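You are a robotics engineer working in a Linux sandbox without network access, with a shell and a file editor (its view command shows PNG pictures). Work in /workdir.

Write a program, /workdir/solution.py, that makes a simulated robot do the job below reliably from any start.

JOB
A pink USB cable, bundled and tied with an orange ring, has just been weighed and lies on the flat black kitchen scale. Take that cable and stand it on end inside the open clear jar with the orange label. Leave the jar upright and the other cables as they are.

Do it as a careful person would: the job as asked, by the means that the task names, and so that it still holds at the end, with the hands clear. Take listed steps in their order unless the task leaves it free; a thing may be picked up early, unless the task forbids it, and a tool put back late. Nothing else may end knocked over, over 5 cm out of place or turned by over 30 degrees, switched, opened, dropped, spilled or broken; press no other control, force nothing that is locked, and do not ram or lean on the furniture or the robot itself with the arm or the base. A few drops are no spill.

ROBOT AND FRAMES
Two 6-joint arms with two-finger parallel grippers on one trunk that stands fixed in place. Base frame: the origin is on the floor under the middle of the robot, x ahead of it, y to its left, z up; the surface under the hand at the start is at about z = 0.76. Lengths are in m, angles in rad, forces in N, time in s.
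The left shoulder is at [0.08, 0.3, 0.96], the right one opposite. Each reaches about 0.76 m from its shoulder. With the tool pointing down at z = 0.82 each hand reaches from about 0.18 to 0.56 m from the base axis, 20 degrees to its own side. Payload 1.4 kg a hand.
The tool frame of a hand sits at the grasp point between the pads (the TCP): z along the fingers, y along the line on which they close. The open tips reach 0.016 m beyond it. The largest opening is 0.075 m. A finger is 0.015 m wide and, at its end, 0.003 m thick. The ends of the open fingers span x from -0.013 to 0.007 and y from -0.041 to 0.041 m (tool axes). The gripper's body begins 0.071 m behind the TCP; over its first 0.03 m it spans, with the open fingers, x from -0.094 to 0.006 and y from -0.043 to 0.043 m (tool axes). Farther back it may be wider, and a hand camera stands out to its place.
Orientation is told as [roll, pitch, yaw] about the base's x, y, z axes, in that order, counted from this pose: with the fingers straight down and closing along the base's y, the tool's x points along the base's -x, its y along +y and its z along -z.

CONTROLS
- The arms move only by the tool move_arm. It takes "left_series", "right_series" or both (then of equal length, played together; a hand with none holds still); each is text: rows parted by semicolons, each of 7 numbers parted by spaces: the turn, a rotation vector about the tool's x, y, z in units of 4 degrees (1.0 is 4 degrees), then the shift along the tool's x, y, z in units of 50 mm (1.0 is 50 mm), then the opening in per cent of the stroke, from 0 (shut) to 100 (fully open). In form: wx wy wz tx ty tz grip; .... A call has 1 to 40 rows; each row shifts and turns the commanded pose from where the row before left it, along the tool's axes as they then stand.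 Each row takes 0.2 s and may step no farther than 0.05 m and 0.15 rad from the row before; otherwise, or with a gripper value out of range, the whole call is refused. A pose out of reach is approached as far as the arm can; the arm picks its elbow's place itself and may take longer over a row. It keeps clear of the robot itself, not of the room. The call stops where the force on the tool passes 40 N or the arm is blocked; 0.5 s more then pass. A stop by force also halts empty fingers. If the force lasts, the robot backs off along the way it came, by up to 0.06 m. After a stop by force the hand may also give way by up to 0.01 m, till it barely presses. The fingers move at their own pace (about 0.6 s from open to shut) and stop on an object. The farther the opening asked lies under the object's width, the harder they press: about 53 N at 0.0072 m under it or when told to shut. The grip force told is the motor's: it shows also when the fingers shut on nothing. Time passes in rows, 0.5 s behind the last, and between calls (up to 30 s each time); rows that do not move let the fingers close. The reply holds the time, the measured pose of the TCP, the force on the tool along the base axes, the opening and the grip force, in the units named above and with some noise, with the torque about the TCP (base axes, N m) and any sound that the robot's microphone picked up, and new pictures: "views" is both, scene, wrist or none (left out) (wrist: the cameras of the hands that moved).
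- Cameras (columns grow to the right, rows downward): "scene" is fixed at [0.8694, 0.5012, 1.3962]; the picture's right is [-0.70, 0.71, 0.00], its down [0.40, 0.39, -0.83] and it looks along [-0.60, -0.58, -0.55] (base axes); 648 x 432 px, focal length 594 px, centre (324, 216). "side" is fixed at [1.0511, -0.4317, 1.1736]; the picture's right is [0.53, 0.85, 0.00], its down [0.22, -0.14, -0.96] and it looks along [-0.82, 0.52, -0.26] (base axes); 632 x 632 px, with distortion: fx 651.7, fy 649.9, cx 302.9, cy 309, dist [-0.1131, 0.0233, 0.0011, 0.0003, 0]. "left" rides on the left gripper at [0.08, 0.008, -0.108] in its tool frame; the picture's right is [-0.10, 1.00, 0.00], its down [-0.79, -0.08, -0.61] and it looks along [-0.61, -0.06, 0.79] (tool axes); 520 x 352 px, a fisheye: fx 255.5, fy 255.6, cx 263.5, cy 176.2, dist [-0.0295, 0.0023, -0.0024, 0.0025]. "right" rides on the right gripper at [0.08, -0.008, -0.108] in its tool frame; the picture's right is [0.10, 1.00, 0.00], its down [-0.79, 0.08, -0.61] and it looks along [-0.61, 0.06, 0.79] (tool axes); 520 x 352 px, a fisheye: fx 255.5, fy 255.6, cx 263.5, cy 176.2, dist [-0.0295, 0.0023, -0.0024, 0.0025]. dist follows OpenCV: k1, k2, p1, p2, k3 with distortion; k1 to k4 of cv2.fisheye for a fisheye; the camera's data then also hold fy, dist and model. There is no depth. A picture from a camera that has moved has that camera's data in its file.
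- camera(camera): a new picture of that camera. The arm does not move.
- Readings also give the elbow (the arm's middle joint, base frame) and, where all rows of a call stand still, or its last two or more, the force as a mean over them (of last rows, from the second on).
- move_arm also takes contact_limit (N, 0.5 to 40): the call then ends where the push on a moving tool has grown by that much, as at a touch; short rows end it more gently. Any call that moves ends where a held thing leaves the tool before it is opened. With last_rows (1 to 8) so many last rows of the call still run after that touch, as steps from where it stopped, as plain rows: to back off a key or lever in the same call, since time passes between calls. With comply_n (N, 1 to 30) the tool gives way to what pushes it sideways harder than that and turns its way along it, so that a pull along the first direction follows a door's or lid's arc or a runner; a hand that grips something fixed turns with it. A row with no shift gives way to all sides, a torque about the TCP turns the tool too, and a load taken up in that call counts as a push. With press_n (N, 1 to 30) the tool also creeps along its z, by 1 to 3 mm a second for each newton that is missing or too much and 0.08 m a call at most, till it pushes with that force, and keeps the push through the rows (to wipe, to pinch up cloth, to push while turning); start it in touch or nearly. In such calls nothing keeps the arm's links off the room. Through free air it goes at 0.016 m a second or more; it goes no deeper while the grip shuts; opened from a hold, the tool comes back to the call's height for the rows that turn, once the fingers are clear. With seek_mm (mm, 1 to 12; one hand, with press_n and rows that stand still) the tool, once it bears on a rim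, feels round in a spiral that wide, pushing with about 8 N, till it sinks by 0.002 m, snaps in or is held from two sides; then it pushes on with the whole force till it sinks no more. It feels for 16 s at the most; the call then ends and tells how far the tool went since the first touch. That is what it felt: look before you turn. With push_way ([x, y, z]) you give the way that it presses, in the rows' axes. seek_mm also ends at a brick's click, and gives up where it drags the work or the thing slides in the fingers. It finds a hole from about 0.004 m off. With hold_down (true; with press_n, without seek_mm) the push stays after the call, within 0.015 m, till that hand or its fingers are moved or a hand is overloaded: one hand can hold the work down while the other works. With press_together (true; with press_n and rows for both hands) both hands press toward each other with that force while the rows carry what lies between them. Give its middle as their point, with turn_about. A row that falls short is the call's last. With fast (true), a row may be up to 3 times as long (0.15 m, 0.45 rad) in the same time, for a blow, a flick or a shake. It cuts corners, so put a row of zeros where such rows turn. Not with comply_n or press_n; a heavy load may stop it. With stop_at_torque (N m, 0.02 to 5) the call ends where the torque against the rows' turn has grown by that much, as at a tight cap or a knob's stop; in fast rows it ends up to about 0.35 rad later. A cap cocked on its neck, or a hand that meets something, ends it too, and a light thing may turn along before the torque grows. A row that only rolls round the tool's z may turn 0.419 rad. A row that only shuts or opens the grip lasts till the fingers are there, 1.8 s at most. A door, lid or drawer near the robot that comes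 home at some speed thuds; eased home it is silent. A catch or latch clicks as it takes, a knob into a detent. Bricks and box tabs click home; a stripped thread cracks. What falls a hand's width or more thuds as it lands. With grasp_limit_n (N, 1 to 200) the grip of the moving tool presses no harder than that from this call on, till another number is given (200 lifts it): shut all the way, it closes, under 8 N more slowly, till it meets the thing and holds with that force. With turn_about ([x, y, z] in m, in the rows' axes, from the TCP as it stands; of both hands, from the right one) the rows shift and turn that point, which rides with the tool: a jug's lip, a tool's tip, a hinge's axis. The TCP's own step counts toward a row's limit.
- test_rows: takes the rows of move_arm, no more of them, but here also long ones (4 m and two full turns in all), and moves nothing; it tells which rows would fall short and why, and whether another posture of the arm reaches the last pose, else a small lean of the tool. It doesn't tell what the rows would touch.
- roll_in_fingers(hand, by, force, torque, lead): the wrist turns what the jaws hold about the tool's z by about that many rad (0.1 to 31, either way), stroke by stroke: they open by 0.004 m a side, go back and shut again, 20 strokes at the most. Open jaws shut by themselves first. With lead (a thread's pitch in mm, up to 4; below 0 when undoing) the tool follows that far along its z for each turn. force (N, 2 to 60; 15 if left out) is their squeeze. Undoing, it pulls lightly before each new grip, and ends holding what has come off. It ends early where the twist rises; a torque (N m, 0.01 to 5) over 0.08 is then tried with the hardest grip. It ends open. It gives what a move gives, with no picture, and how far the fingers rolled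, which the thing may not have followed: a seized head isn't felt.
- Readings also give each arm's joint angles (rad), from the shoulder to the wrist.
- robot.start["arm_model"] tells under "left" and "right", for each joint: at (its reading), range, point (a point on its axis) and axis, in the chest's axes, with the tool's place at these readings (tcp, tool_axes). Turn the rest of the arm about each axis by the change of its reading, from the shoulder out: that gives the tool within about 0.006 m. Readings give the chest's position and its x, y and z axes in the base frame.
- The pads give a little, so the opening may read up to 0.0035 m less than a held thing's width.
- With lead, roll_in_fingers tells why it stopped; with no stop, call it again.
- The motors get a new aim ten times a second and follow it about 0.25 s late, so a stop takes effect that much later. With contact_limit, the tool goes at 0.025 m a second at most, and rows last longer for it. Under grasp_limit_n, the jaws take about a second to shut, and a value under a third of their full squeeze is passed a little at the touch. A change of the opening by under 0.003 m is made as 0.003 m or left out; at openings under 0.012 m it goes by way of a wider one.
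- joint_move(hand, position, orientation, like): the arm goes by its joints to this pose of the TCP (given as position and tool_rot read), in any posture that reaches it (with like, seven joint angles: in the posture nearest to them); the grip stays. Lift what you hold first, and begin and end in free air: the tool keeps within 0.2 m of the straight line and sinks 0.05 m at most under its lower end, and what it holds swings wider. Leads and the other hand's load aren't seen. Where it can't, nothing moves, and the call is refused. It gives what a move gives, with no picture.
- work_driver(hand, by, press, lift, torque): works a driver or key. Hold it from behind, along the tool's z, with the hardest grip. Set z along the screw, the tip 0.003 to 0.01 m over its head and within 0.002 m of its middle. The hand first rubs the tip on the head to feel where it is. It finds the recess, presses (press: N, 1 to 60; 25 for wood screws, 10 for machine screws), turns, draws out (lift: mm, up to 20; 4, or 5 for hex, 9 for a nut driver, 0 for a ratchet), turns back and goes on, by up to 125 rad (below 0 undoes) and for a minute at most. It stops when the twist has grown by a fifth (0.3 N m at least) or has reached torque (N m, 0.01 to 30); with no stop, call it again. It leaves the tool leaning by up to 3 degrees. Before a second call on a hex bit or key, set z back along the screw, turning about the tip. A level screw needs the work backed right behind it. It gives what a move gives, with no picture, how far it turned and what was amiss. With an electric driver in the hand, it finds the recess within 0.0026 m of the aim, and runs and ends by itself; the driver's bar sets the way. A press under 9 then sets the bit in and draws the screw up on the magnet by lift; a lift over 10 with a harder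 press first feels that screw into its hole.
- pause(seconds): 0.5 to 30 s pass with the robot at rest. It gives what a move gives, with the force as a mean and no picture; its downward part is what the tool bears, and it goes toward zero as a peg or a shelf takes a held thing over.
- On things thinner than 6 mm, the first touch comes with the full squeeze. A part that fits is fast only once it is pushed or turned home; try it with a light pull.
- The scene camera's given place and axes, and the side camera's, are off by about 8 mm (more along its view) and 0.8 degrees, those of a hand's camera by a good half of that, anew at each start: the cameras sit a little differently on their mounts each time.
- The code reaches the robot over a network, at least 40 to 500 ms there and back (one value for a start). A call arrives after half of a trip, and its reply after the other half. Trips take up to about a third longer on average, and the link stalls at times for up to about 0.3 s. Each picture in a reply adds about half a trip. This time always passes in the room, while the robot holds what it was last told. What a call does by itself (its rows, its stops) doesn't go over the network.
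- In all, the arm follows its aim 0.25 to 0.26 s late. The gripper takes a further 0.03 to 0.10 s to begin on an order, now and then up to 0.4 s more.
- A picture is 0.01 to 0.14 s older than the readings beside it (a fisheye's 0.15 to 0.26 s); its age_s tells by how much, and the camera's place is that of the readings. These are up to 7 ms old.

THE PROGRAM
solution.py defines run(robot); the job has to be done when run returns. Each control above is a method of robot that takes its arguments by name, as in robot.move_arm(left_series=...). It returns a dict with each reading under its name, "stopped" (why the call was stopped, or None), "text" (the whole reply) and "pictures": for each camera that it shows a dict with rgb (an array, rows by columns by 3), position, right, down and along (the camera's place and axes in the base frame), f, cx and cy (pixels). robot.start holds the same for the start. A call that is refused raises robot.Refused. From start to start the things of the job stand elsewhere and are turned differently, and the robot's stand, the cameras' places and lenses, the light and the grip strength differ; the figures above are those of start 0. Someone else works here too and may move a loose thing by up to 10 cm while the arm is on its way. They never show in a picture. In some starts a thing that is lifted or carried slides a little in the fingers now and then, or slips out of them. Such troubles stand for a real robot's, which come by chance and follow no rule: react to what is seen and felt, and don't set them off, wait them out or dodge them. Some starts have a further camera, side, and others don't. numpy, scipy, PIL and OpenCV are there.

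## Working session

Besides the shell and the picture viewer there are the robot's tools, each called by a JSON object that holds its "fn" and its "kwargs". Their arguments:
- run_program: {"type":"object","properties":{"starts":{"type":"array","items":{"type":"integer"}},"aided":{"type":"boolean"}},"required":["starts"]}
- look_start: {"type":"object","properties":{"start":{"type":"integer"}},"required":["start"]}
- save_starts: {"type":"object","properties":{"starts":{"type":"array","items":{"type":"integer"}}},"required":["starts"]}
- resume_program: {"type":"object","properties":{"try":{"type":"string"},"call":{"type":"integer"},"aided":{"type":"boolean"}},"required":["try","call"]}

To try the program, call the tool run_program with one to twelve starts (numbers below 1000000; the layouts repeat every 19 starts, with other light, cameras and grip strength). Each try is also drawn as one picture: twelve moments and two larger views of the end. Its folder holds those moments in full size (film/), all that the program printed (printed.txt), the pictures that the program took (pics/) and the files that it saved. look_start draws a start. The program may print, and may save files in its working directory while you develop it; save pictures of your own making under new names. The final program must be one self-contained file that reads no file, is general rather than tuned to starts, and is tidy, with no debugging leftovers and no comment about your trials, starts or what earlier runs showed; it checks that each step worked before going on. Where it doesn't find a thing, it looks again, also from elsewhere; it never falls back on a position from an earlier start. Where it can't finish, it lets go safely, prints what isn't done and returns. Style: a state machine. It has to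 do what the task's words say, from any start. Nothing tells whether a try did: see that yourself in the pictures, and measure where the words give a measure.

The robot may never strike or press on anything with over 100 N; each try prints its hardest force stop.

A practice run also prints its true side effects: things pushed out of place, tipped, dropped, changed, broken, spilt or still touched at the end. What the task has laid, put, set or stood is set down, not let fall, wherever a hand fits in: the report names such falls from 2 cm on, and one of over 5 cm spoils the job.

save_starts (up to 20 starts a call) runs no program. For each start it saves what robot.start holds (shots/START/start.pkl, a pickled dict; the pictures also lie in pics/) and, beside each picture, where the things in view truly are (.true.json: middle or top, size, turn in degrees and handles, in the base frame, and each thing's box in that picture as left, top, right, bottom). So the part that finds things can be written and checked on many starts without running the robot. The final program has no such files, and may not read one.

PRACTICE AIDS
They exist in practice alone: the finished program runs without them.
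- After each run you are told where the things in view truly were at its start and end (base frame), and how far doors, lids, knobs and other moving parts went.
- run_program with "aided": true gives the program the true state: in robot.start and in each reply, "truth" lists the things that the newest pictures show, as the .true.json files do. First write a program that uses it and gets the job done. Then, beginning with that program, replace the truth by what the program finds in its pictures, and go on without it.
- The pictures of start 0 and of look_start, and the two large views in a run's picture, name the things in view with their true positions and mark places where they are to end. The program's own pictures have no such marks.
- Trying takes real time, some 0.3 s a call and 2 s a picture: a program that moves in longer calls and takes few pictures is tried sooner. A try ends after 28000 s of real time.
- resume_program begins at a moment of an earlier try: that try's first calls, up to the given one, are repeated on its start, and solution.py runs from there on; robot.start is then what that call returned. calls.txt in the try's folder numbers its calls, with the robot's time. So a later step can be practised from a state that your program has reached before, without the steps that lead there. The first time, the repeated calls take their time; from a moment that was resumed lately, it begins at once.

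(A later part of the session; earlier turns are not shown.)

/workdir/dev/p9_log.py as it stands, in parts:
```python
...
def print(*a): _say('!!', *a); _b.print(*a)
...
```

{"fn": "run_program", "kwargs": {"starts": [779422,321865,927453,450232,863543,925104,815704,663793,39910,583596,970014,313916]}}

```text
start 779422: the program ran to its end; ended at 96 s after 68 calls; force stops 0; side effects: none; picture: runs/021_start779422/film.png
truly, at the start (base frame, m): pink tied USB cable middle [0.517, -0.149, 0.785], turned -90.0 degrees; clear cable jar middle [0.455, 0.125, 0.828], turned 91.0 degrees; kitchen scale tare button middle [0.414, -0.205, 0.779], slid to -0.0 (shut 0.0, open 0.002); kitchen scale middle [0.5, -0.15, 0.769], turned -90.0 degrees; copper wool tip cleaner middle [0.67, 0.143, 0.776], turned -90.0 degrees; holder jaw middle [0.704, 0.218, 0.776], slid to -0.0 (shut 0.0, open 0.03); circuit board holder middle [0.705, 0.217, 0.769], turned -112.0 degrees; rosin dish middle [0.711, 0.273, 0.763], turned -90.0 degrees; glass dipping dish middle [0.7, -0.185, 0.77], turned -90.0 degrees; green small USB plug middle [0.637, -0.084, 0.764], turned -122.0 degrees; soldering iron cord middle [0.745, -0.319, 0.768]; copper wire spool middle [0.759, 0.364, 0.775], turned -90.0 degrees; green wide USB plug middle [0.641, -0.005, 0.763], turned 114.0 degrees; green untied USB cable middle [0.689, -0.05, 0.764]; paste pot lid middle [0.801, 0.266, 0.784], turned -90.0 degrees; green paste pot middle [0.801, 0.266, 0.773], turned -90.0 degrees
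truly, at the end (base frame, m): pink tied USB cable middle [0.47, 0.115, 0.821], turned 151.0 degrees; clear cable jar middle [0.456, 0.125, 0.828], turned 91.0 degrees; kitchen scale tare button middle [0.414, -0.205, 0.779], slid to -0.0 (shut 0.0, open 0.002); kitchen scale middle [0.5, -0.15, 0.769], turned -90.0 degrees; copper wool tip cleaner middle [0.67, 0.143, 0.776], turned -90.0 degrees; holder jaw middle [0.704, 0.218, 0.776], slid to -0.0 (shut 0.0, open 0.03); green small USB plug middle [0.637, -0.084, 0.764], turned -122.0 degrees; circuit board holder middle [0.705, 0.217, 0.769], turned -112.0 degrees; rosin dish middle [0.711, 0.273, 0.763], turned -90.0 degrees; glass dipping dish middle [0.7, -0.185, 0.77], turned -90.0 degrees
truly, parts that move: kitchen scale tare button slides from 0 (shut) to 2 (open) mm: -0 at the start, -0 to -0 on the way, -0 at the end; holder jaw slides from 0 (shut) to 30 (open) mm: -0 at the start, -0 to -0 on the way, -0 at the end; lamp shade turns from -25 (shut) to 35 (open) degrees: -0 at the start, -0 to -0 on the way, -0 at the end
Done: the cable stands in the jar.

start 321865: the program ran to its end; ended at 96 s after 67 calls; force stops 0; side effects: none; picture: runs/021_start321865/film.png
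truly, at the start (base frame, m): pink tied USB cable middle [0.517, -0.149, 0.785], turned -90.0 degrees; clear cable jar middle [0.485, 0.07, 0.828], turned -20.0 degrees; kitchen scale tare button middle [0.414, -0.205, 0.779], slid to -0.0 (shut 0.0, open 0.002); kitchen scale middle [0.5, -0.15, 0.769], turned -90.0 degrees; copper wool tip cleaner middle [0.67, 0.143, 0.776], turned -90.0 degrees; holder jaw middle [0.704, 0.218, 0.776], slid to -0.0 (shut 0.0, open 0.03); circuit board holder middle [0.705, 0.217, 0.769], turned -112.0 degrees; rosin dish middle [0.711, 0.273, 0.763], turned -90.0 degrees; glass dipping dish middle [0.7, -0.185, 0.77], turned -90.0 degrees; green small USB plug middle [0.637, -0.084, 0.764], turned -122.0 degrees; soldering iron cord middle [0.745, -0.319, 0.768]; loose orange rubber ring middle [0.707, -0.125, 0.761]; copper wire spool middle [0.759, 0.364, 0.775], turned -90.0 degrees; green wide USB plug middle [0.641, -0.005, 0.763], turned 114.0 degrees; green untied USB cable middle [0.689, -0.05, 0.764]; blue small USB plug middle [0.754, -0.125, 0.764], turned -112.0 degrees
truly, at the end (base frame, m): pink tied USB cable middle [0.504, 0.062, 0.821], turned 150.0 degrees; clear cable jar middle [0.486, 0.07, 0.828], turned -20.0 degrees; kitchen scale tare button middle [0.414, -0.205, 0.779], slid to -0.0 (shut 0.0, open 0.002); kitchen scale middle [0.5, -0.15, 0.769], turned -90.0 degrees; copper wool tip cleaner middle [0.67, 0.143, 0.776], turned -90.0 degrees; green small USB plug middle [0.637, -0.084, 0.764], turned -122.0 degrees; holder jaw middle [0.704, 0.218, 0.776], slid to -0.0 (shut 0.0, open 0.03); glass dipping dish middle [0.7, -0.185, 0.77], turned -90.0 degrees; circuit board holder middle [0.705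, 0.217, 0.769], turned -112.0 degrees; rosin dish middle [0.711, 0.273, 0.763], turned -90.0 degrees
truly, parts that move: kitchen scale tare button slides from 0 (shut) to 2 (open) mm: -0 at the start, -0 to -0 on the way, -0 at the end; holder jaw slides from 0 (shut) to 30 (open) mm: -0 at the start, -0 to -0 on the way, -0 at the end; lamp shade turns from -25 (shut) to 35 (open) degrees: -0 at the start, -0 to -0 on the way, -0 at the end
Done: the cable stands in the jar.

start 927453: the program ran to its end; ended at 115 s after 77 calls; force stops 0; side effects: none; picture: runs/021_start927453/film.png
truly, at the start (base frame, m): pink tied USB cable middle [0.517, -0.149, 0.785], turned -90.0 degrees; clear cable jar middle [0.529, 0.198, 0.828], turned -89.0 degrees; kitchen scale tare button middle [0.414, -0.205, 0.779], slid to -0.0 (shut 0.0, open 0.002); kitchen scale middle [0.5, -0.15, 0.769], turned -90.0 degrees; copper wool tip cleaner middle [0.67, 0.143, 0.776], turned -90.0 degrees; holder jaw middle [0.704, 0.218, 0.776], slid to -0.0 (shut 0.0, open 0.03); rosin dish middle [0.711, 0.273, 0.763], turned -90.0 degrees; circuit board holder middle [0.705, 0.217, 0.769], turned -112.0 degrees; glass dipping dish middle [0.7, -0.185, 0.77], turned -90.0 degrees; green small USB plug middle [0.637, -0.084, 0.764], turned -122.0 degrees; soldering iron cord middle [0.745, -0.319, 0.768]; loose orange rubber ring middle [0.707, -0.125, 0.761]; copper wire spool middle [0.759, 0.364, 0.775], turned -90.0 degrees; green wide USB plug middle [0.641, -0.005, 0.763], turned 114.0 degrees; green untied USB cable middle [0.689, -0.05, 0.764]; blue small USB plug middle [0.754, -0.125, 0.764], turned -112.0 degrees
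truly, at the end (base frame, m): pink tied USB cable middle [0.548, 0.193, 0.821], turned 168.0 degrees; clear cable jar middle [0.53, 0.198, 0.828], turned -89.0 degrees; kitchen scale tare button middle [0.414, -0.205, 0.779], slid to -0.0 (shut 0.0, open 0.002); kitchen scale middle [0.5, -0.15, 0.769], turned -90.0 degrees; copper wool tip cleaner middle [0.67, 0.143, 0.776], turned -90.0 degrees; holder jaw middle [0.704, 0.218, 0.776], slid to -0.0 (shut 0.0, open 0.03); green small USB plug middle [0.637, -0.084, 0.764], turned -122.0 degrees; circuit board holder middle [0.705, 0.217, 0.769], turned -112.0 degrees; glass dipping dish middle [0.7, -0.185, 0.77], turned -90.0 degrees; rosin dish middle [0.711, 0.273, 0.763], turned -90.0 degrees
truly, parts that move: kitchen scale tare button slides from 0 (shut) to 2 (open) mm: -0 at the start, -0 to -0 on the way, -0 at the end; holder jaw slides from 0 (shut) to 30 (open) mm: -0 at the start, -0 to -0 on the way, -0 at the end; lamp shade turns from -25 (shut) to 35 (open) degrees: -0 at the start, -0 to -0 on the way, -0 at the end
Done: the cable stands in the jar.

start 450232: the program ran to its end; ended at 112 s after 72 calls; force stops 0; side effects: none; picture: runs/021_start450232/film.png
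truly, at the start (base frame, m): pink tied USB cable middle [0.517, -0.149, 0.785], turned -90.0 degrees; clear cable jar middle [0.46, 0.197, 0.828], turned -113.0 degrees; kitchen scale tare button middle [0.414, -0.205, 0.779], slid to -0.0 (shut 0.0, open 0.002); kitchen scale middle [0.5, -0.15, 0.769], turned -90.0 degrees; copper wool tip cleaner middle [0.67, 0.143, 0.776], turned -90.0 degrees; holder jaw middle [0.704, 0.218, 0.776], slid to -0.0 (shut 0.0, open 0.03); circuit board holder middle [0.705, 0.217, 0.769], turned -112.0 degrees; rosin dish middle [0.711, 0.273, 0.763], turned -90.0 degrees; glass dipping dish middle [0.7, -0.185, 0.77], turned -90.0 degrees; green small USB plug middle [0.637, -0.084, 0.764], turned -122.0 degrees; soldering iron cord middle [0.745, -0.319, 0.768]; copper wire spool middle [0.759, 0.364, 0.775], turned -90.0 degrees; green wide USB plug middle [0.641, -0.005, 0.763], turned 114.0 degrees; green untied USB cable middle [0.689, -0.05, 0.764]; paste pot lid middle [0.801, 0.266, 0.784], turned -90.0 degrees; blue small USB plug middle [0.754, -0.125, 0.764], turned -112.0 degrees
truly, at the end (base frame, m): pink tied USB cable middle [0.478, 0.191, 0.821], turned 165.0 degrees; clear cable jar middle [0.46, 0.197, 0.828], turned -113.0 degrees; kitchen scale tare button middle [0.414, -0.205, 0.779], slid to -0.0 (shut 0.0, open 0.002); kitchen scale middle [0.5, -0.15, 0.769], turned -90.0 degrees; copper wool tip cleaner middle [0.67, 0.143, 0.776], turned -90.0 degrees; green small USB plug middle [0.637, -0.084, 0.764], turned -122.0 degrees; holder jaw middle [0.704, 0.218, 0.776], slid to -0.0 (shut 0.0, open 0.03); glass dipping dish middle [0.7, -0.185, 0.77], turned -90.0 degrees; circuit board holder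 middle [0.705, 0.217, 0.769], turned -112.0 degrees; rosin dish middle [0.711, 0.273, 0.763], turned -90.0 degrees
truly, parts that move: kitchen scale tare button slides from 0 (shut) to 2 (open) mm: -0 at the start, -0 to -0 on the way, -0 at the end; holder jaw slides from 0 (shut) to 30 (open) mm: -0 at the start, -0 to -0 on the way, -0 at the end; lamp shade turns from -25 (shut) to 35 (open) degrees: -0 at the start, -0 to -0 on the way, -0 at the end
Done: the cable stands in the jar.

start 863543: the program ran to its end; ended at 107 s after 75 calls; force stops 0; side effects: none; picture: runs/021_start863543/film.png
truly, at the start (base frame, m): pink tied USB cable middle [0.517, -0.149, 0.785], turned -90.0 degrees; clear cable jar middle [0.526, 0.123, 0.828], turned 156.0 degrees; kitchen scale tare button middle [0.414, -0.205, 0.779], slid to -0.0 (shut 0.0, open 0.002); kitchen scale middle [0.5, -0.15, 0.769], turned -90.0 degrees; copper wool tip cleaner middle [0.67, 0.143, 0.776], turned -90.0 degrees; holder jaw middle [0.704, 0.218, 0.776], slid to -0.0 (shut 0.0, open 0.03); circuit board holder middle [0.705, 0.217, 0.769], turned -112.0 degrees; rosin dish middle [0.711, 0.273, 0.763], turned -90.0 degrees; glass dipping dish middle [0.7, -0.185, 0.77], turned -90.0 degrees; green small USB plug middle [0.637, -0.084, 0.764], turned -122.0 degrees; soldering iron cord middle [0.745, -0.319, 0.768]; loose orange rubber ring middle [0.707, -0.125, 0.761]; copper wire spool middle [0.759, 0.364, 0.775], turned -90.0 degrees; green wide USB plug middle [0.641, -0.005, 0.763], turned 114.0 degrees; green untied USB cable middle [0.689, -0.05, 0.764]; blue small USB plug middle [0.754, -0.125, 0.764], turned -112.0 degrees
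truly, at the end (base frame, m): pink tied USB cable middle [0.544, 0.118, 0.821], turned 163.0 degrees; clear cable jar middle [0.526, 0.123, 0.828], turned 156.0 degrees; kitchen scale tare button middle [0.414, -0.205, 0.779], slid to -0.0 (shut 0.0, open 0.002); kitchen scale middle [0.5, -0.15, 0.769], turned -90.0 degrees; green small USB plug middle [0.637, -0.084, 0.764], turned -122.0 degrees; copper wool tip cleaner middle [0.67, 0.143, 0.776], turned -90.0 degrees; glass dipping dish middle [0.7, -0.185, 0.77], turned -90.0 degrees; holder jaw middle [0.704, 0.218, 0.776], slid to -0.0 (shut 0.0, open 0.03); circuit board holder middle [0.705, 0.217, 0.769], turned -112.0 degrees; rosin dish middle [0.711, 0.273, 0.763], turned -90.0 degrees
truly, parts that move: kitchen scale tare button slides from 0 (shut) to 2 (open) mm: -0 at the start, -0 to -0 on the way, -0 at the end; holder jaw slides from 0 (shut) to 30 (open) mm: -0 at the start, -0 to -0 on the way, -0 at the end; lamp shade turns from -25 (shut) to 35 (open) degrees: -0 at the start, -0 to -0 on the way, -0 at the end
Done: the cable stands in the jar.

start 925104: the program ran to its end; ended at 129 s after 75 calls; force stops 0; side effects: none; picture: runs/021_start925104/film.png
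truly, at the start (base frame, m): pink tied USB cable middle [0.517, -0.099, 0.785], turned -90.0 degrees; clear cable jar middle [0.487, 0.202, 0.828], turned 149.0 degrees; kitchen scale tare button middle [0.414, -0.155, 0.779], slid to -0.0 (shut 0.0, open 0.002); kitchen scale middle [0.5, -0.1, 0.769], turned -90.0 degrees; copper wool tip cleaner middle [0.67, 0.193, 0.776], turned -90.0 degrees; holder jaw middle [0.704, 0.268, 0.776], slid to -0.0 (shut 0.0, open 0.03); circuit board holder middle [0.705, 0.267, 0.769], turned -112.0 degrees; rosin dish middle [0.711, 0.323, 0.763], turned -90.0 degrees; glass dipping dish middle [0.7, -0.135, 0.77], turned -90.0 degrees; soldering iron cord middle [0.745, -0.269, 0.768]; green wide USB plug middle [0.641, 0.045, 0.763], turned 114.0 degrees; green small USB plug middle [0.637, -0.034, 0.764], turned -122.0 degrees; copper wire spool middle [0.759, 0.414, 0.775], turned -90.0 degrees; loose orange rubber ring middle [0.707, -0.075, 0.761]; paste pot lid middle [0.801, 0.316, 0.784], turned -90.0 degrees; green solder spool middle [0.793, 0.26, 0.775], turned -110.0 degrees
truly, at the end (base frame, m): pink tied USB cable middle [0.505, 0.197, 0.821], turned 165.0 degrees; clear cable jar middle [0.487, 0.202, 0.828], turned 148.0 degrees; kitchen scale tare button middle [0.414, -0.155, 0.779], slid to -0.0 (shut 0.0, open 0.002); kitchen scale middle [0.5, -0.1, 0.769], turned -90.0 degrees; copper wool tip cleaner middle [0.67, 0.193, 0.776], turned -90.0 degrees; holder jaw middle [0.704, 0.268, 0.776], slid to -0.0 (shut 0.0, open 0.03); circuit board holder middle [0.705, 0.267, 0.769], turned -112.0 degrees; rosin dish middle [0.711, 0.323, 0.763], turned -90.0 degrees; glass dipping dish middle [0.7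, -0.135, 0.77], turned -90.0 degrees
truly, parts that move: kitchen scale tare button slides from 0 (shut) to 2 (open) mm: -0 at the start, -0 to -0 on the way, -0 at the end; holder jaw slides from 0 (shut) to 30 (open) mm: -0 at the start, -0 to -0 on the way, -0 at the end; lamp shade turns from -25 (shut) to 35 (open) degrees: -0 at the start, -0 to -0 on the way, -0 at the end
Done: the cable stands in the jar.

start 815704: the program ran to its end; ended at 115 s after 78 calls; force stops 0; side effects: none; picture: runs/021_start815704/film.png
truly, at the start (base frame, m): pink tied USB cable middle [0.517, -0.149, 0.785], turned -90.0 degrees; clear cable jar middle [0.462, 0.138, 0.828], turned 111.0 degrees; kitchen scale tare button middle [0.414, -0.205, 0.779], slid to -0.0 (shut 0.0, open 0.002); kitchen scale middle [0.5, -0.15, 0.769], turned -90.0 degrees; copper wool tip cleaner middle [0.67, 0.143, 0.776], turned -90.0 degrees; holder jaw middle [0.704, 0.218, 0.776], slid to -0.0 (shut 0.0, open 0.03); circuit board holder middle [0.705, 0.217, 0.769], turned -112.0 degrees; rosin dish middle [0.711, 0.273, 0.763], turned -90.0 degrees; glass dipping dish middle [0.7, -0.185, 0.77], turned -90.0 degrees; green small USB plug middle [0.637, -0.084, 0.764], turned -122.0 degrees; soldering iron cord middle [0.745, -0.319, 0.768]; loose orange rubber ring middle [0.707, -0.125, 0.761]; copper wire spool middle [0.759, 0.364, 0.775], turned -90.0 degrees; green wide USB plug middle [0.641, -0.005, 0.763], turned 114.0 degrees; green untied USB cable middle [0.689, -0.05, 0.764]; paste pot lid middle [0.801, 0.266, 0.784], turned -90.0 degrees
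truly, at the end (base frame, m): pink tied USB cable middle [0.477, 0.129, 0.821], turned 157.0 degrees; clear cable jar middle [0.462, 0.138, 0.828], turned 110.0 degrees; kitchen scale tare button middle [0.414, -0.205, 0.779], slid to -0.0 (shut 0.0, open 0.002); kitchen scale middle [0.5, -0.15, 0.769], turned -90.0 degrees; copper wool tip cleaner middle [0.67, 0.143, 0.776], turned -90.0 degrees; holder jaw middle [0.704, 0.218, 0.776], slid to -0.0 (shut 0.0, open 0.03); green small USB plug middle [0.637, -0.084, 0.764], turned -122.0 degrees; circuit board holder middle [0.705, 0.217, 0.769], turned -112.0 degrees; rosin dish middle [0.711, 0.273, 0.763], turned -90.0 degrees; glass dipping dish middle [0.7, -0.185, 0.77], turned -90.0 degrees
truly, parts that move: kitchen scale tare button slides from 0 (shut) to 2 (open) mm: -0 at the start, -0 to -0 on the way, -0 at the end; holder jaw slides from 0 (shut) to 30 (open) mm: -0 at the start, -0 to -0 on the way, -0 at the end; lamp shade turns from -25 (shut) to 35 (open) degrees: -0 at the start, -0 to -0 on the way, -0 at the end
Done: the cable stands in the jar.

start 663793: the program ran to its end; ended at 110 s after 76 calls; force stops 0; side effects: none; picture: runs/021_start663793/film.png
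truly, at the start (base frame, m): pink tied USB cable middle [0.567, -0.149, 0.785], turned -90.0 degrees; clear cable jar middle [0.562, 0.04, 0.828], turned 65.0 degrees; kitchen scale tare button middle [0.464, -0.205, 0.779], slid to -0.0 (shut 0.0, open 0.002); kitchen scale middle [0.55, -0.15, 0.769], turned -90.0 degrees; copper wool tip cleaner middle [0.72, 0.143, 0.776], turned -90.0 degrees; green small USB plug middle [0.687, -0.084, 0.764], turned -122.0 degrees; holder jaw middle [0.754, 0.218, 0.776], slid to -0.0 (shut 0.0, open 0.03); circuit board holder middle [0.755, 0.217, 0.769], turned -112.0 degrees; rosin dish middle [0.761, 0.273, 0.763], turned -90.0 degrees; glass dipping dish middle [0.75, -0.185, 0.77], turned -90.0 degrees; soldering iron cord middle [0.795, -0.319, 0.768]; loose orange rubber ring middle [0.757, -0.125, 0.761]; green wide USB plug middle [0.691, -0.005, 0.763], turned 114.0 degrees; copper wire spool middle [0.809, 0.364, 0.775], turned -90.0 degrees; green untied USB cable middle [0.739, -0.05, 0.764]
truly, at the end (base frame, m): pink tied USB cable middle [0.58, 0.03, 0.821], turned 150.0 degrees; clear cable jar middle [0.562, 0.04, 0.828], turned 64.0 degrees; kitchen scale tare button middle [0.464, -0.205, 0.779], slid to -0.0 (shut 0.0, open 0.002); kitchen scale middle [0.55, -0.15, 0.769], turned -90.0 degrees
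truly, parts that move: kitchen scale tare button slides from 0 (shut) to 2 (open) mm: -0 at the start, -0 to -0 on the way, -0 at the end; holder jaw slides from 0 (shut) to 30 (open) mm: -0 at the start, -0 to -0 on the way, -0 at the end
Done: the cable stands in the jar.

start 39910: the program ran to its end; ended at 103 s after 72 calls; force stops 0; side effects: none; picture: runs/021_start39910/film.png
truly, at the start (base frame, m): pink tied USB cable middle [0.567, -0.149, 0.785], turned -90.0 degrees; clear cable jar middle [0.527, 0.22, 0.828], turned -173.0 degrees; kitchen scale tare button middle [0.464, -0.205, 0.779], slid to -0.0 (shut 0.0, open 0.002); kitchen scale middle [0.55, -0.15, 0.769], turned -90.0 degrees; copper wool tip cleaner middle [0.72, 0.143, 0.776], turned -90.0 degrees; holder jaw middle [0.754, 0.218, 0.776], slid to -0.0 (shut 0.0, open 0.03); green small USB plug middle [0.687, -0.084, 0.764], turned -122.0 degrees; circuit board holder middle [0.755, 0.217, 0.769], turned -112.0 degrees; rosin dish middle [0.761, 0.273, 0.763], turned -90.0 degrees; glass dipping dish middle [0.75, -0.185, 0.77], turned -90.0 degrees; soldering iron cord middle [0.795, -0.319, 0.768]; loose orange rubber ring middle [0.757, -0.125, 0.761]; copper wire spool middle [0.809, 0.364, 0.775], turned -90.0 degrees; green wide USB plug middle [0.691, -0.005, 0.763], turned 114.0 degrees; green untied USB cable middle [0.739, -0.05, 0.764]
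truly, at the end (base frame, m): pink tied USB cable middle [0.544, 0.215, 0.821], turned 172.0 degrees; clear cable jar middle [0.527, 0.22, 0.828], turned -173.0 degrees; kitchen scale tare button middle [0.464, -0.205, 0.779], slid to -0.0 (shut 0.0, open 0.002); kitchen scale middle [0.55, -0.15, 0.769], turned -90.0 degrees
truly, parts that move: kitchen scale tare button slides from 0 (shut) to 2 (open) mm: -0 at the start, -0 to -0 on the way, -0 at the end; holder jaw slides from 0 (shut) to 30 (open) mm: -0 at the start, -0 to -0 on the way, -0 at the end; lamp shade turns from -25 (shut) to 35 (open) degrees: -0 at the start, -0 to -0 on the way, -0 at the end
Done: the cable stands in the jar.

start 583596: the program ran to its end; ended at 109 s after 73 calls; force stops 0; side effects: none; picture: runs/021_start583596/film.png
truly, at the start (base frame, m): pink tied USB cable middle [0.567, -0.099, 0.785], turned -90.0 degrees; clear cable jar middle [0.554, 0.16, 0.828], turned 104.0 degrees; kitchen scale tare button middle [0.464, -0.155, 0.779], slid to -0.0 (shut 0.0, open 0.002); kitchen scale middle [0.55, -0.1, 0.769], turned -90.0 degrees; copper wool tip cleaner middle [0.72, 0.193, 0.776], turned -90.0 degrees; holder jaw middle [0.754, 0.268, 0.776], slid to -0.0 (shut 0.0, open 0.03); circuit board holder middle [0.755, 0.267, 0.769], turned -112.0 degrees; rosin dish middle [0.761, 0.323, 0.763], turned -90.0 degrees; glass dipping dish middle [0.75, -0.135, 0.77], turned -90.0 degrees; green wide USB plug middle [0.691, 0.045, 0.763], turned 114.0 degrees; green small USB plug middle [0.687, -0.034, 0.764], turned -122.0 degrees; soldering iron cord middle [0.795, -0.269, 0.768]; loose orange rubber ring middle [0.757, -0.075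, 0.761]; copper wire spool middle [0.809, 0.414, 0.775], turned -90.0 degrees
truly, at the end (base frame, m): pink tied USB cable middle [0.572, 0.155, 0.821], turned 164.0 degrees; clear cable jar middle [0.554, 0.16, 0.828], turned 104.0 degrees; kitchen scale tare button middle [0.464, -0.155, 0.779], slid to -0.0 (shut 0.0, open 0.002); kitchen scale middle [0.55, -0.1, 0.769], turned -90.0 degrees
truly, parts that move: kitchen scale tare button slides from 0 (shut) to 2 (open) mm: -0 at the start, -0 to -0 on the way, -0 at the end; holder jaw slides from 0 (shut) to 30 (open) mm: -0 at the start, -0 to -0 on the way, -0 at the end; lamp shade turns from -25 (shut) to 35 (open) degrees: -0 at the start, -0 to -0 on the way, -0 at the end
Done: the cable stands in the jar.

start 970014: the program ran to its end; ended at 134 s after 78 calls; force stops 0; side effects: none; picture: runs/021_start970014/film.png
truly, at the start (base frame, m): pink tied USB cable middle [0.517, -0.199, 0.785], turned -90.0 degrees; clear cable jar middle [0.429, 0.026, 0.828], turned 82.0 degrees; kitchen scale tare button middle [0.414, -0.255, 0.779], slid to -0.0 (shut 0.0, open 0.002); kitchen scale middle [0.5, -0.2, 0.769], turned -90.0 degrees; green small USB plug middle [0.637, -0.134, 0.764], turned -122.0 degrees; glass dipping dish middle [0.7, -0.235, 0.77], turned -90.0 degrees; rosin dish middle [0.711, 0.223, 0.763], turned -90.0 degrees; holder jaw middle [0.704, 0.168, 0.776], slid to -0.0 (shut 0.0, open 0.03); circuit board holder middle [0.705, 0.167, 0.769], turned -112.0 degrees; loose orange rubber ring middle [0.707, -0.175, 0.761]; copper wool tip cleaner middle [0.67, 0.093, 0.776], turned -90.0 degrees; green wide USB plug middle [0.641, -0.055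, 0.763], turned 114.0 degrees; soldering iron cord middle [0.745, -0.369, 0.768]; green untied USB cable middle [0.689, -0.1, 0.764]; copper wire spool middle [0.759, 0.314, 0.775], turned -90.0 degrees; blue small USB plug middle [0.754, -0.175, 0.764], turned -112.0 degrees
truly, at the end (base frame, m): pink tied USB cable middle [0.443, 0.017, 0.821], turned 143.0 degrees; clear cable jar middle [0.43, 0.026, 0.828], turned 82.0 degrees; kitchen scale tare button middle [0.414, -0.255, 0.779], slid to -0.0 (shut 0.0, open 0.002); kitchen scale middle [0.5, -0.2, 0.769], turned -90.0 degrees; green small USB plug middle [0.637, -0.134, 0.764], turned -122.0 degrees; glass dipping dish middle [0.7, -0.235, 0.77], turned -90.0 degrees; green wide USB plug middle [0.641, -0.055, 0.763], turned 114.0 degrees; loose orange rubber ring middle [0.707, -0.175, 0.761]; holder jaw middle [0.704, 0.168, 0.776], slid to -0.0 (shut 0.0, open 0.03); copper wool tip cleaner middle [0.67, 0.093, 0.776], turned -90.0 degrees; rosin dish middle [0.711, 0.223, 0.763], turned -90.0 degrees; circuit board holder middle [0.705, 0.167, 0.769], turned -112.0 degrees
truly, parts that move: kitchen scale tare button slides from 0 (shut) to 2 (open) mm: -0 at the start, -0 to -0 on the way, -0 at the end; holder jaw slides from 0 (shut) to 30 (open) mm: -0 at the start, -0 to -0 on the way, -0 at the end
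Done: the cable stands in the jar.

start 313916: the program ran to its end; ended at 104 s after 67 calls; force stops 0; side effects: none; picture: runs/021_start313916/film.png
truly, at the start (base frame, m): pink tied USB cable middle [0.467, -0.199, 0.785], turned -90.0 degrees; clear cable jar middle [0.449, 0.021, 0.828], turned 70.0 degrees; kitchen scale tare button middle [0.364, -0.255, 0.779], slid to -0.0 (shut 0.0, open 0.002); kitchen scale middle [0.45, -0.2, 0.769], turned -90.0 degrees; green small USB plug middle [0.587, -0.134, 0.764], turned -122.0 degrees; glass dipping dish middle [0.65, -0.235, 0.77], turned -90.0 degrees; rosin dish middle [0.661, 0.223, 0.763], turned -90.0 degrees; holder jaw middle [0.654, 0.168, 0.776], slid to -0.0 (shut 0.0, open 0.03); circuit board holder middle [0.655, 0.167, 0.769], turned -112.0 degrees; loose orange rubber ring middle [0.657, -0.175, 0.761]; copper wool tip cleaner middle [0.62, 0.093, 0.776], turned -90.0 degrees; soldering iron cord middle [0.695, -0.369, 0.768]; copper wire spool middle [0.709, 0.314, 0.775], turned -90.0 degrees; green wide USB plug middle [0.591, -0.055, 0.763], turned 114.0 degrees; green untied USB cable middle [0.639, -0.1, 0.764]; blue small USB plug middle [0.704, -0.175, 0.764], turned -112.0 degrees
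truly, at the end (base frame, m): pink tied USB cable middle [0.438, 0.031, 0.819], turned 150.0 degrees; clear cable jar middle [0.449, 0.022, 0.828], turned 70.0 degrees; kitchen scale tare button middle [0.364, -0.255, 0.779], slid to -0.0 (shut 0.0, open 0.002); kitchen scale middle [0.45, -0.2, 0.769], turned -90.0 degrees; green small USB plug middle [0.587, -0.134, 0.764], turned -122.0 degrees; glass dipping dish middle [0.65, -0.235, 0.77], turned -90.0 degrees; holder jaw middle [0.654, 0.168, 0.776], slid to -0.0 (shut 0.0, open 0.03); rosin dish middle [0.661, 0.223, 0.763], turned -90.0 degrees; copper wool tip cleaner middle [0.62, 0.093, 0.776], turned -90.0 degrees; circuit board holder middle [0.655, 0.167, 0.769], turned -112.0 degrees; loose orange rubber ring middle [0.657, -0.175, 0.761]; green wide USB plug middle [0.591, -0.055, 0.763], turned 114.0 degrees; green untied USB cable middle [0.639, -0.1, 0.764]; copper wire spool middle [0.709, 0.314, 0.775], turned -90.0 degrees; soldering iron cord middle [0.695, -0.369, 0.768]; blue small USB plug middle [0.704, -0.175, 0.764], turned -112.0 degrees
truly, parts that move: kitchen scale tare button slides from 0 (shut) to 2 (open) mm: -0 at the start, -0 to -0 on the way, -0 at the end; holder jaw slides from 0 (shut) to 30 (open) mm: -0 at the start, -0 to -0 on the way, -0 at the end; lamp shade turns from -25 (shut) to 35 (open) degrees: -0 at the start, -0 to -0 on the way, -0 at the end
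Done: the cable stands in the jar.
```

```bash
cd /workdir; md5sum solution.py; wc -l solution.py; ls runs | tail -30; ls runs/021_start313916 runs/021_start313916/film
```

```text
ef56b83f009868454b460256fad73723  solution.py
1157 solution.py
019_start24
019_start25
019_start26
019_start37
019_start64
019_start66
020_start25
020_start27
020_start28
020_start29
020_start30
020_start31
020_start32
020_start33
020_start35
020_start36
020_start38
020_start39
021_start313916
021_start321865
021_start39910
021_start450232
021_start583596
021_start663793
021_start779422
021_start815704
021_start863543
021_start925104
021_start927453
021_start970014
runs/021_start313916:
calls.txt
film
film.png
pics
printed.txt
solution.py

runs/021_start313916/film:
00_0s.png
01_10s.png
02_17s.png
03_24s.png
04_35s.png
05_46s.png
06_58s.png
07_67s.png
08_78s.png
09_84s.png
10_95s.png
11_104s.png
```

View /workdir/runs/021_start313916/film.png

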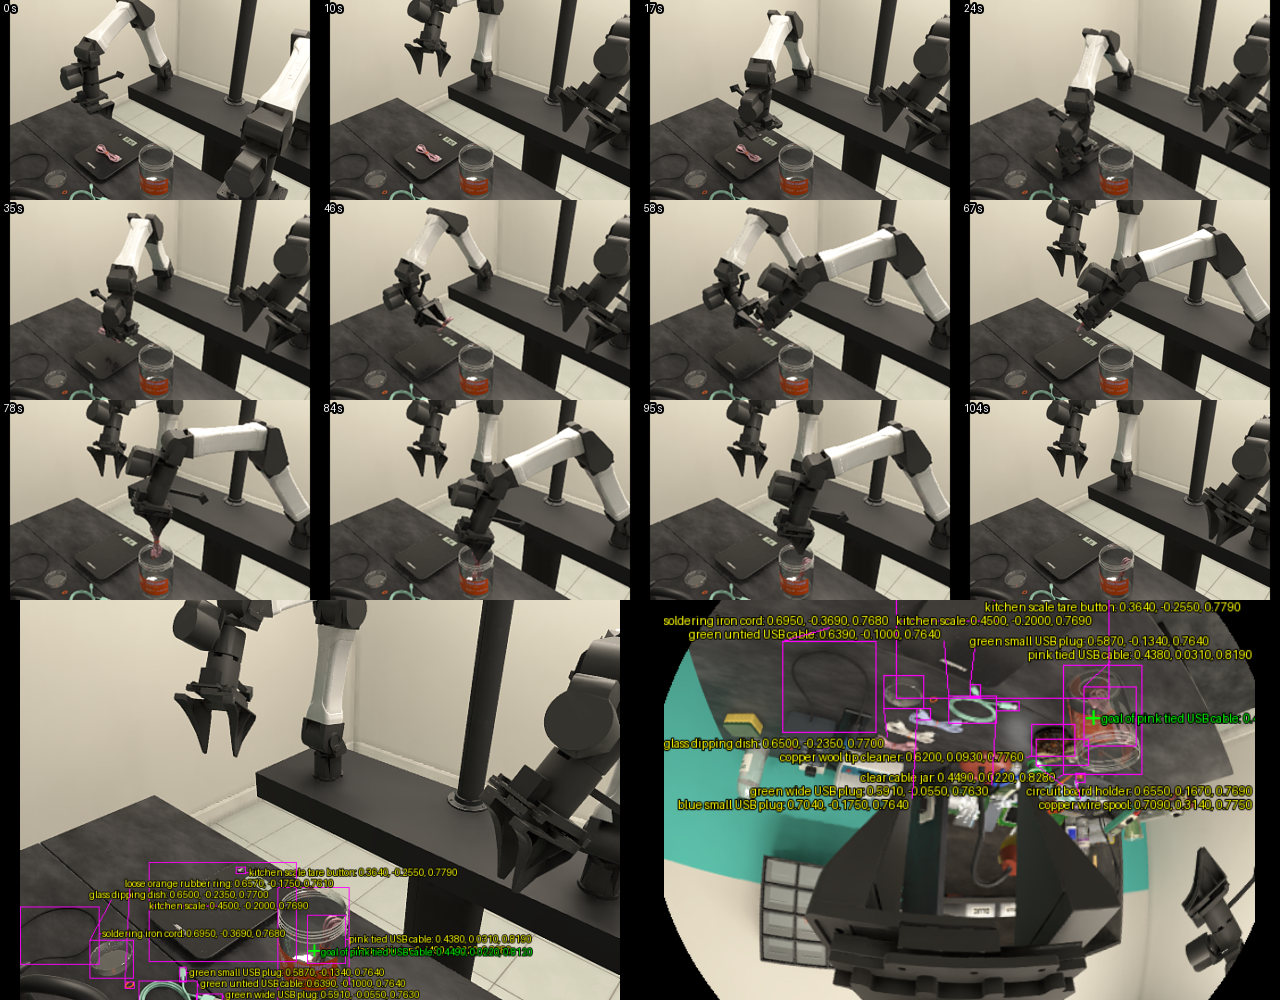

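```bash
cd /workdir; cat runs/021_start313916/printed.txt; cmp solution.py runs/021_start313916/solution.py && echo same; python3 -c "
from PIL import Image
import glob
for d in sorted(glob.glob('runs/021_*')):
    f=sorted(glob.glob(d+'/film/*.png'))[-1]
    print(f, Image.open(f).size, Image.open(d+'/film.png').size)
"
```

```text
Done: the cable stands in the jar.
same
runs/021_start313916/film/11_104s.png (640, 400) (1280, 1000)
runs/021_start321865/film/11_96s.png (640, 400) (1280, 1000)
runs/021_start39910/film/11_103s.png (640, 400) (1280, 1000)
runs/021_start450232/film/11_112s.png (640, 400) (1280, 1000)
runs/021_start583596/film/11_109s.png (640, 400) (1280, 1000)
runs/021_start663793/film/11_110s.png (640, 400) (1280, 1000)
runs/021_start779422/film/11_96s.png (640, 400) (1280, 1000)
runs/021_start815704/film/11_115s.png (640, 400) (1280, 1000)
runs/021_start863543/film/11_107s.png (640, 400) (1280, 1000)
runs/021_start925104/film/11_129s.png (640, 400) (1280, 1000)
runs/021_start927453/film/11_115s.png (640, 400) (1280, 1000)
runs/021_start970014/film/11_134s.png (640, 400) (1280, 1000)
```

```bash
cd /workdir; python3 -c "
from PIL import Image, ImageDraw
import glob
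ds=sorted(glob.glob('runs/021_*'))
W,H=640,400
M=Image.new('RGB',(W*3,H*4))
for i,d in enumerate(ds):
    f=sorted(glob.glob(d+'/film/*.png'))[-1]
    im=Image.open(f).convert('RGB'); ImageDraw.Draw(im).text((30,5),d[5:],fill=(255,255,0))
    M.paste(im,((i%3)*W,(i//3)*H))
M.save('/tmp/ends21.png')
"
```

```text
(no output)
```

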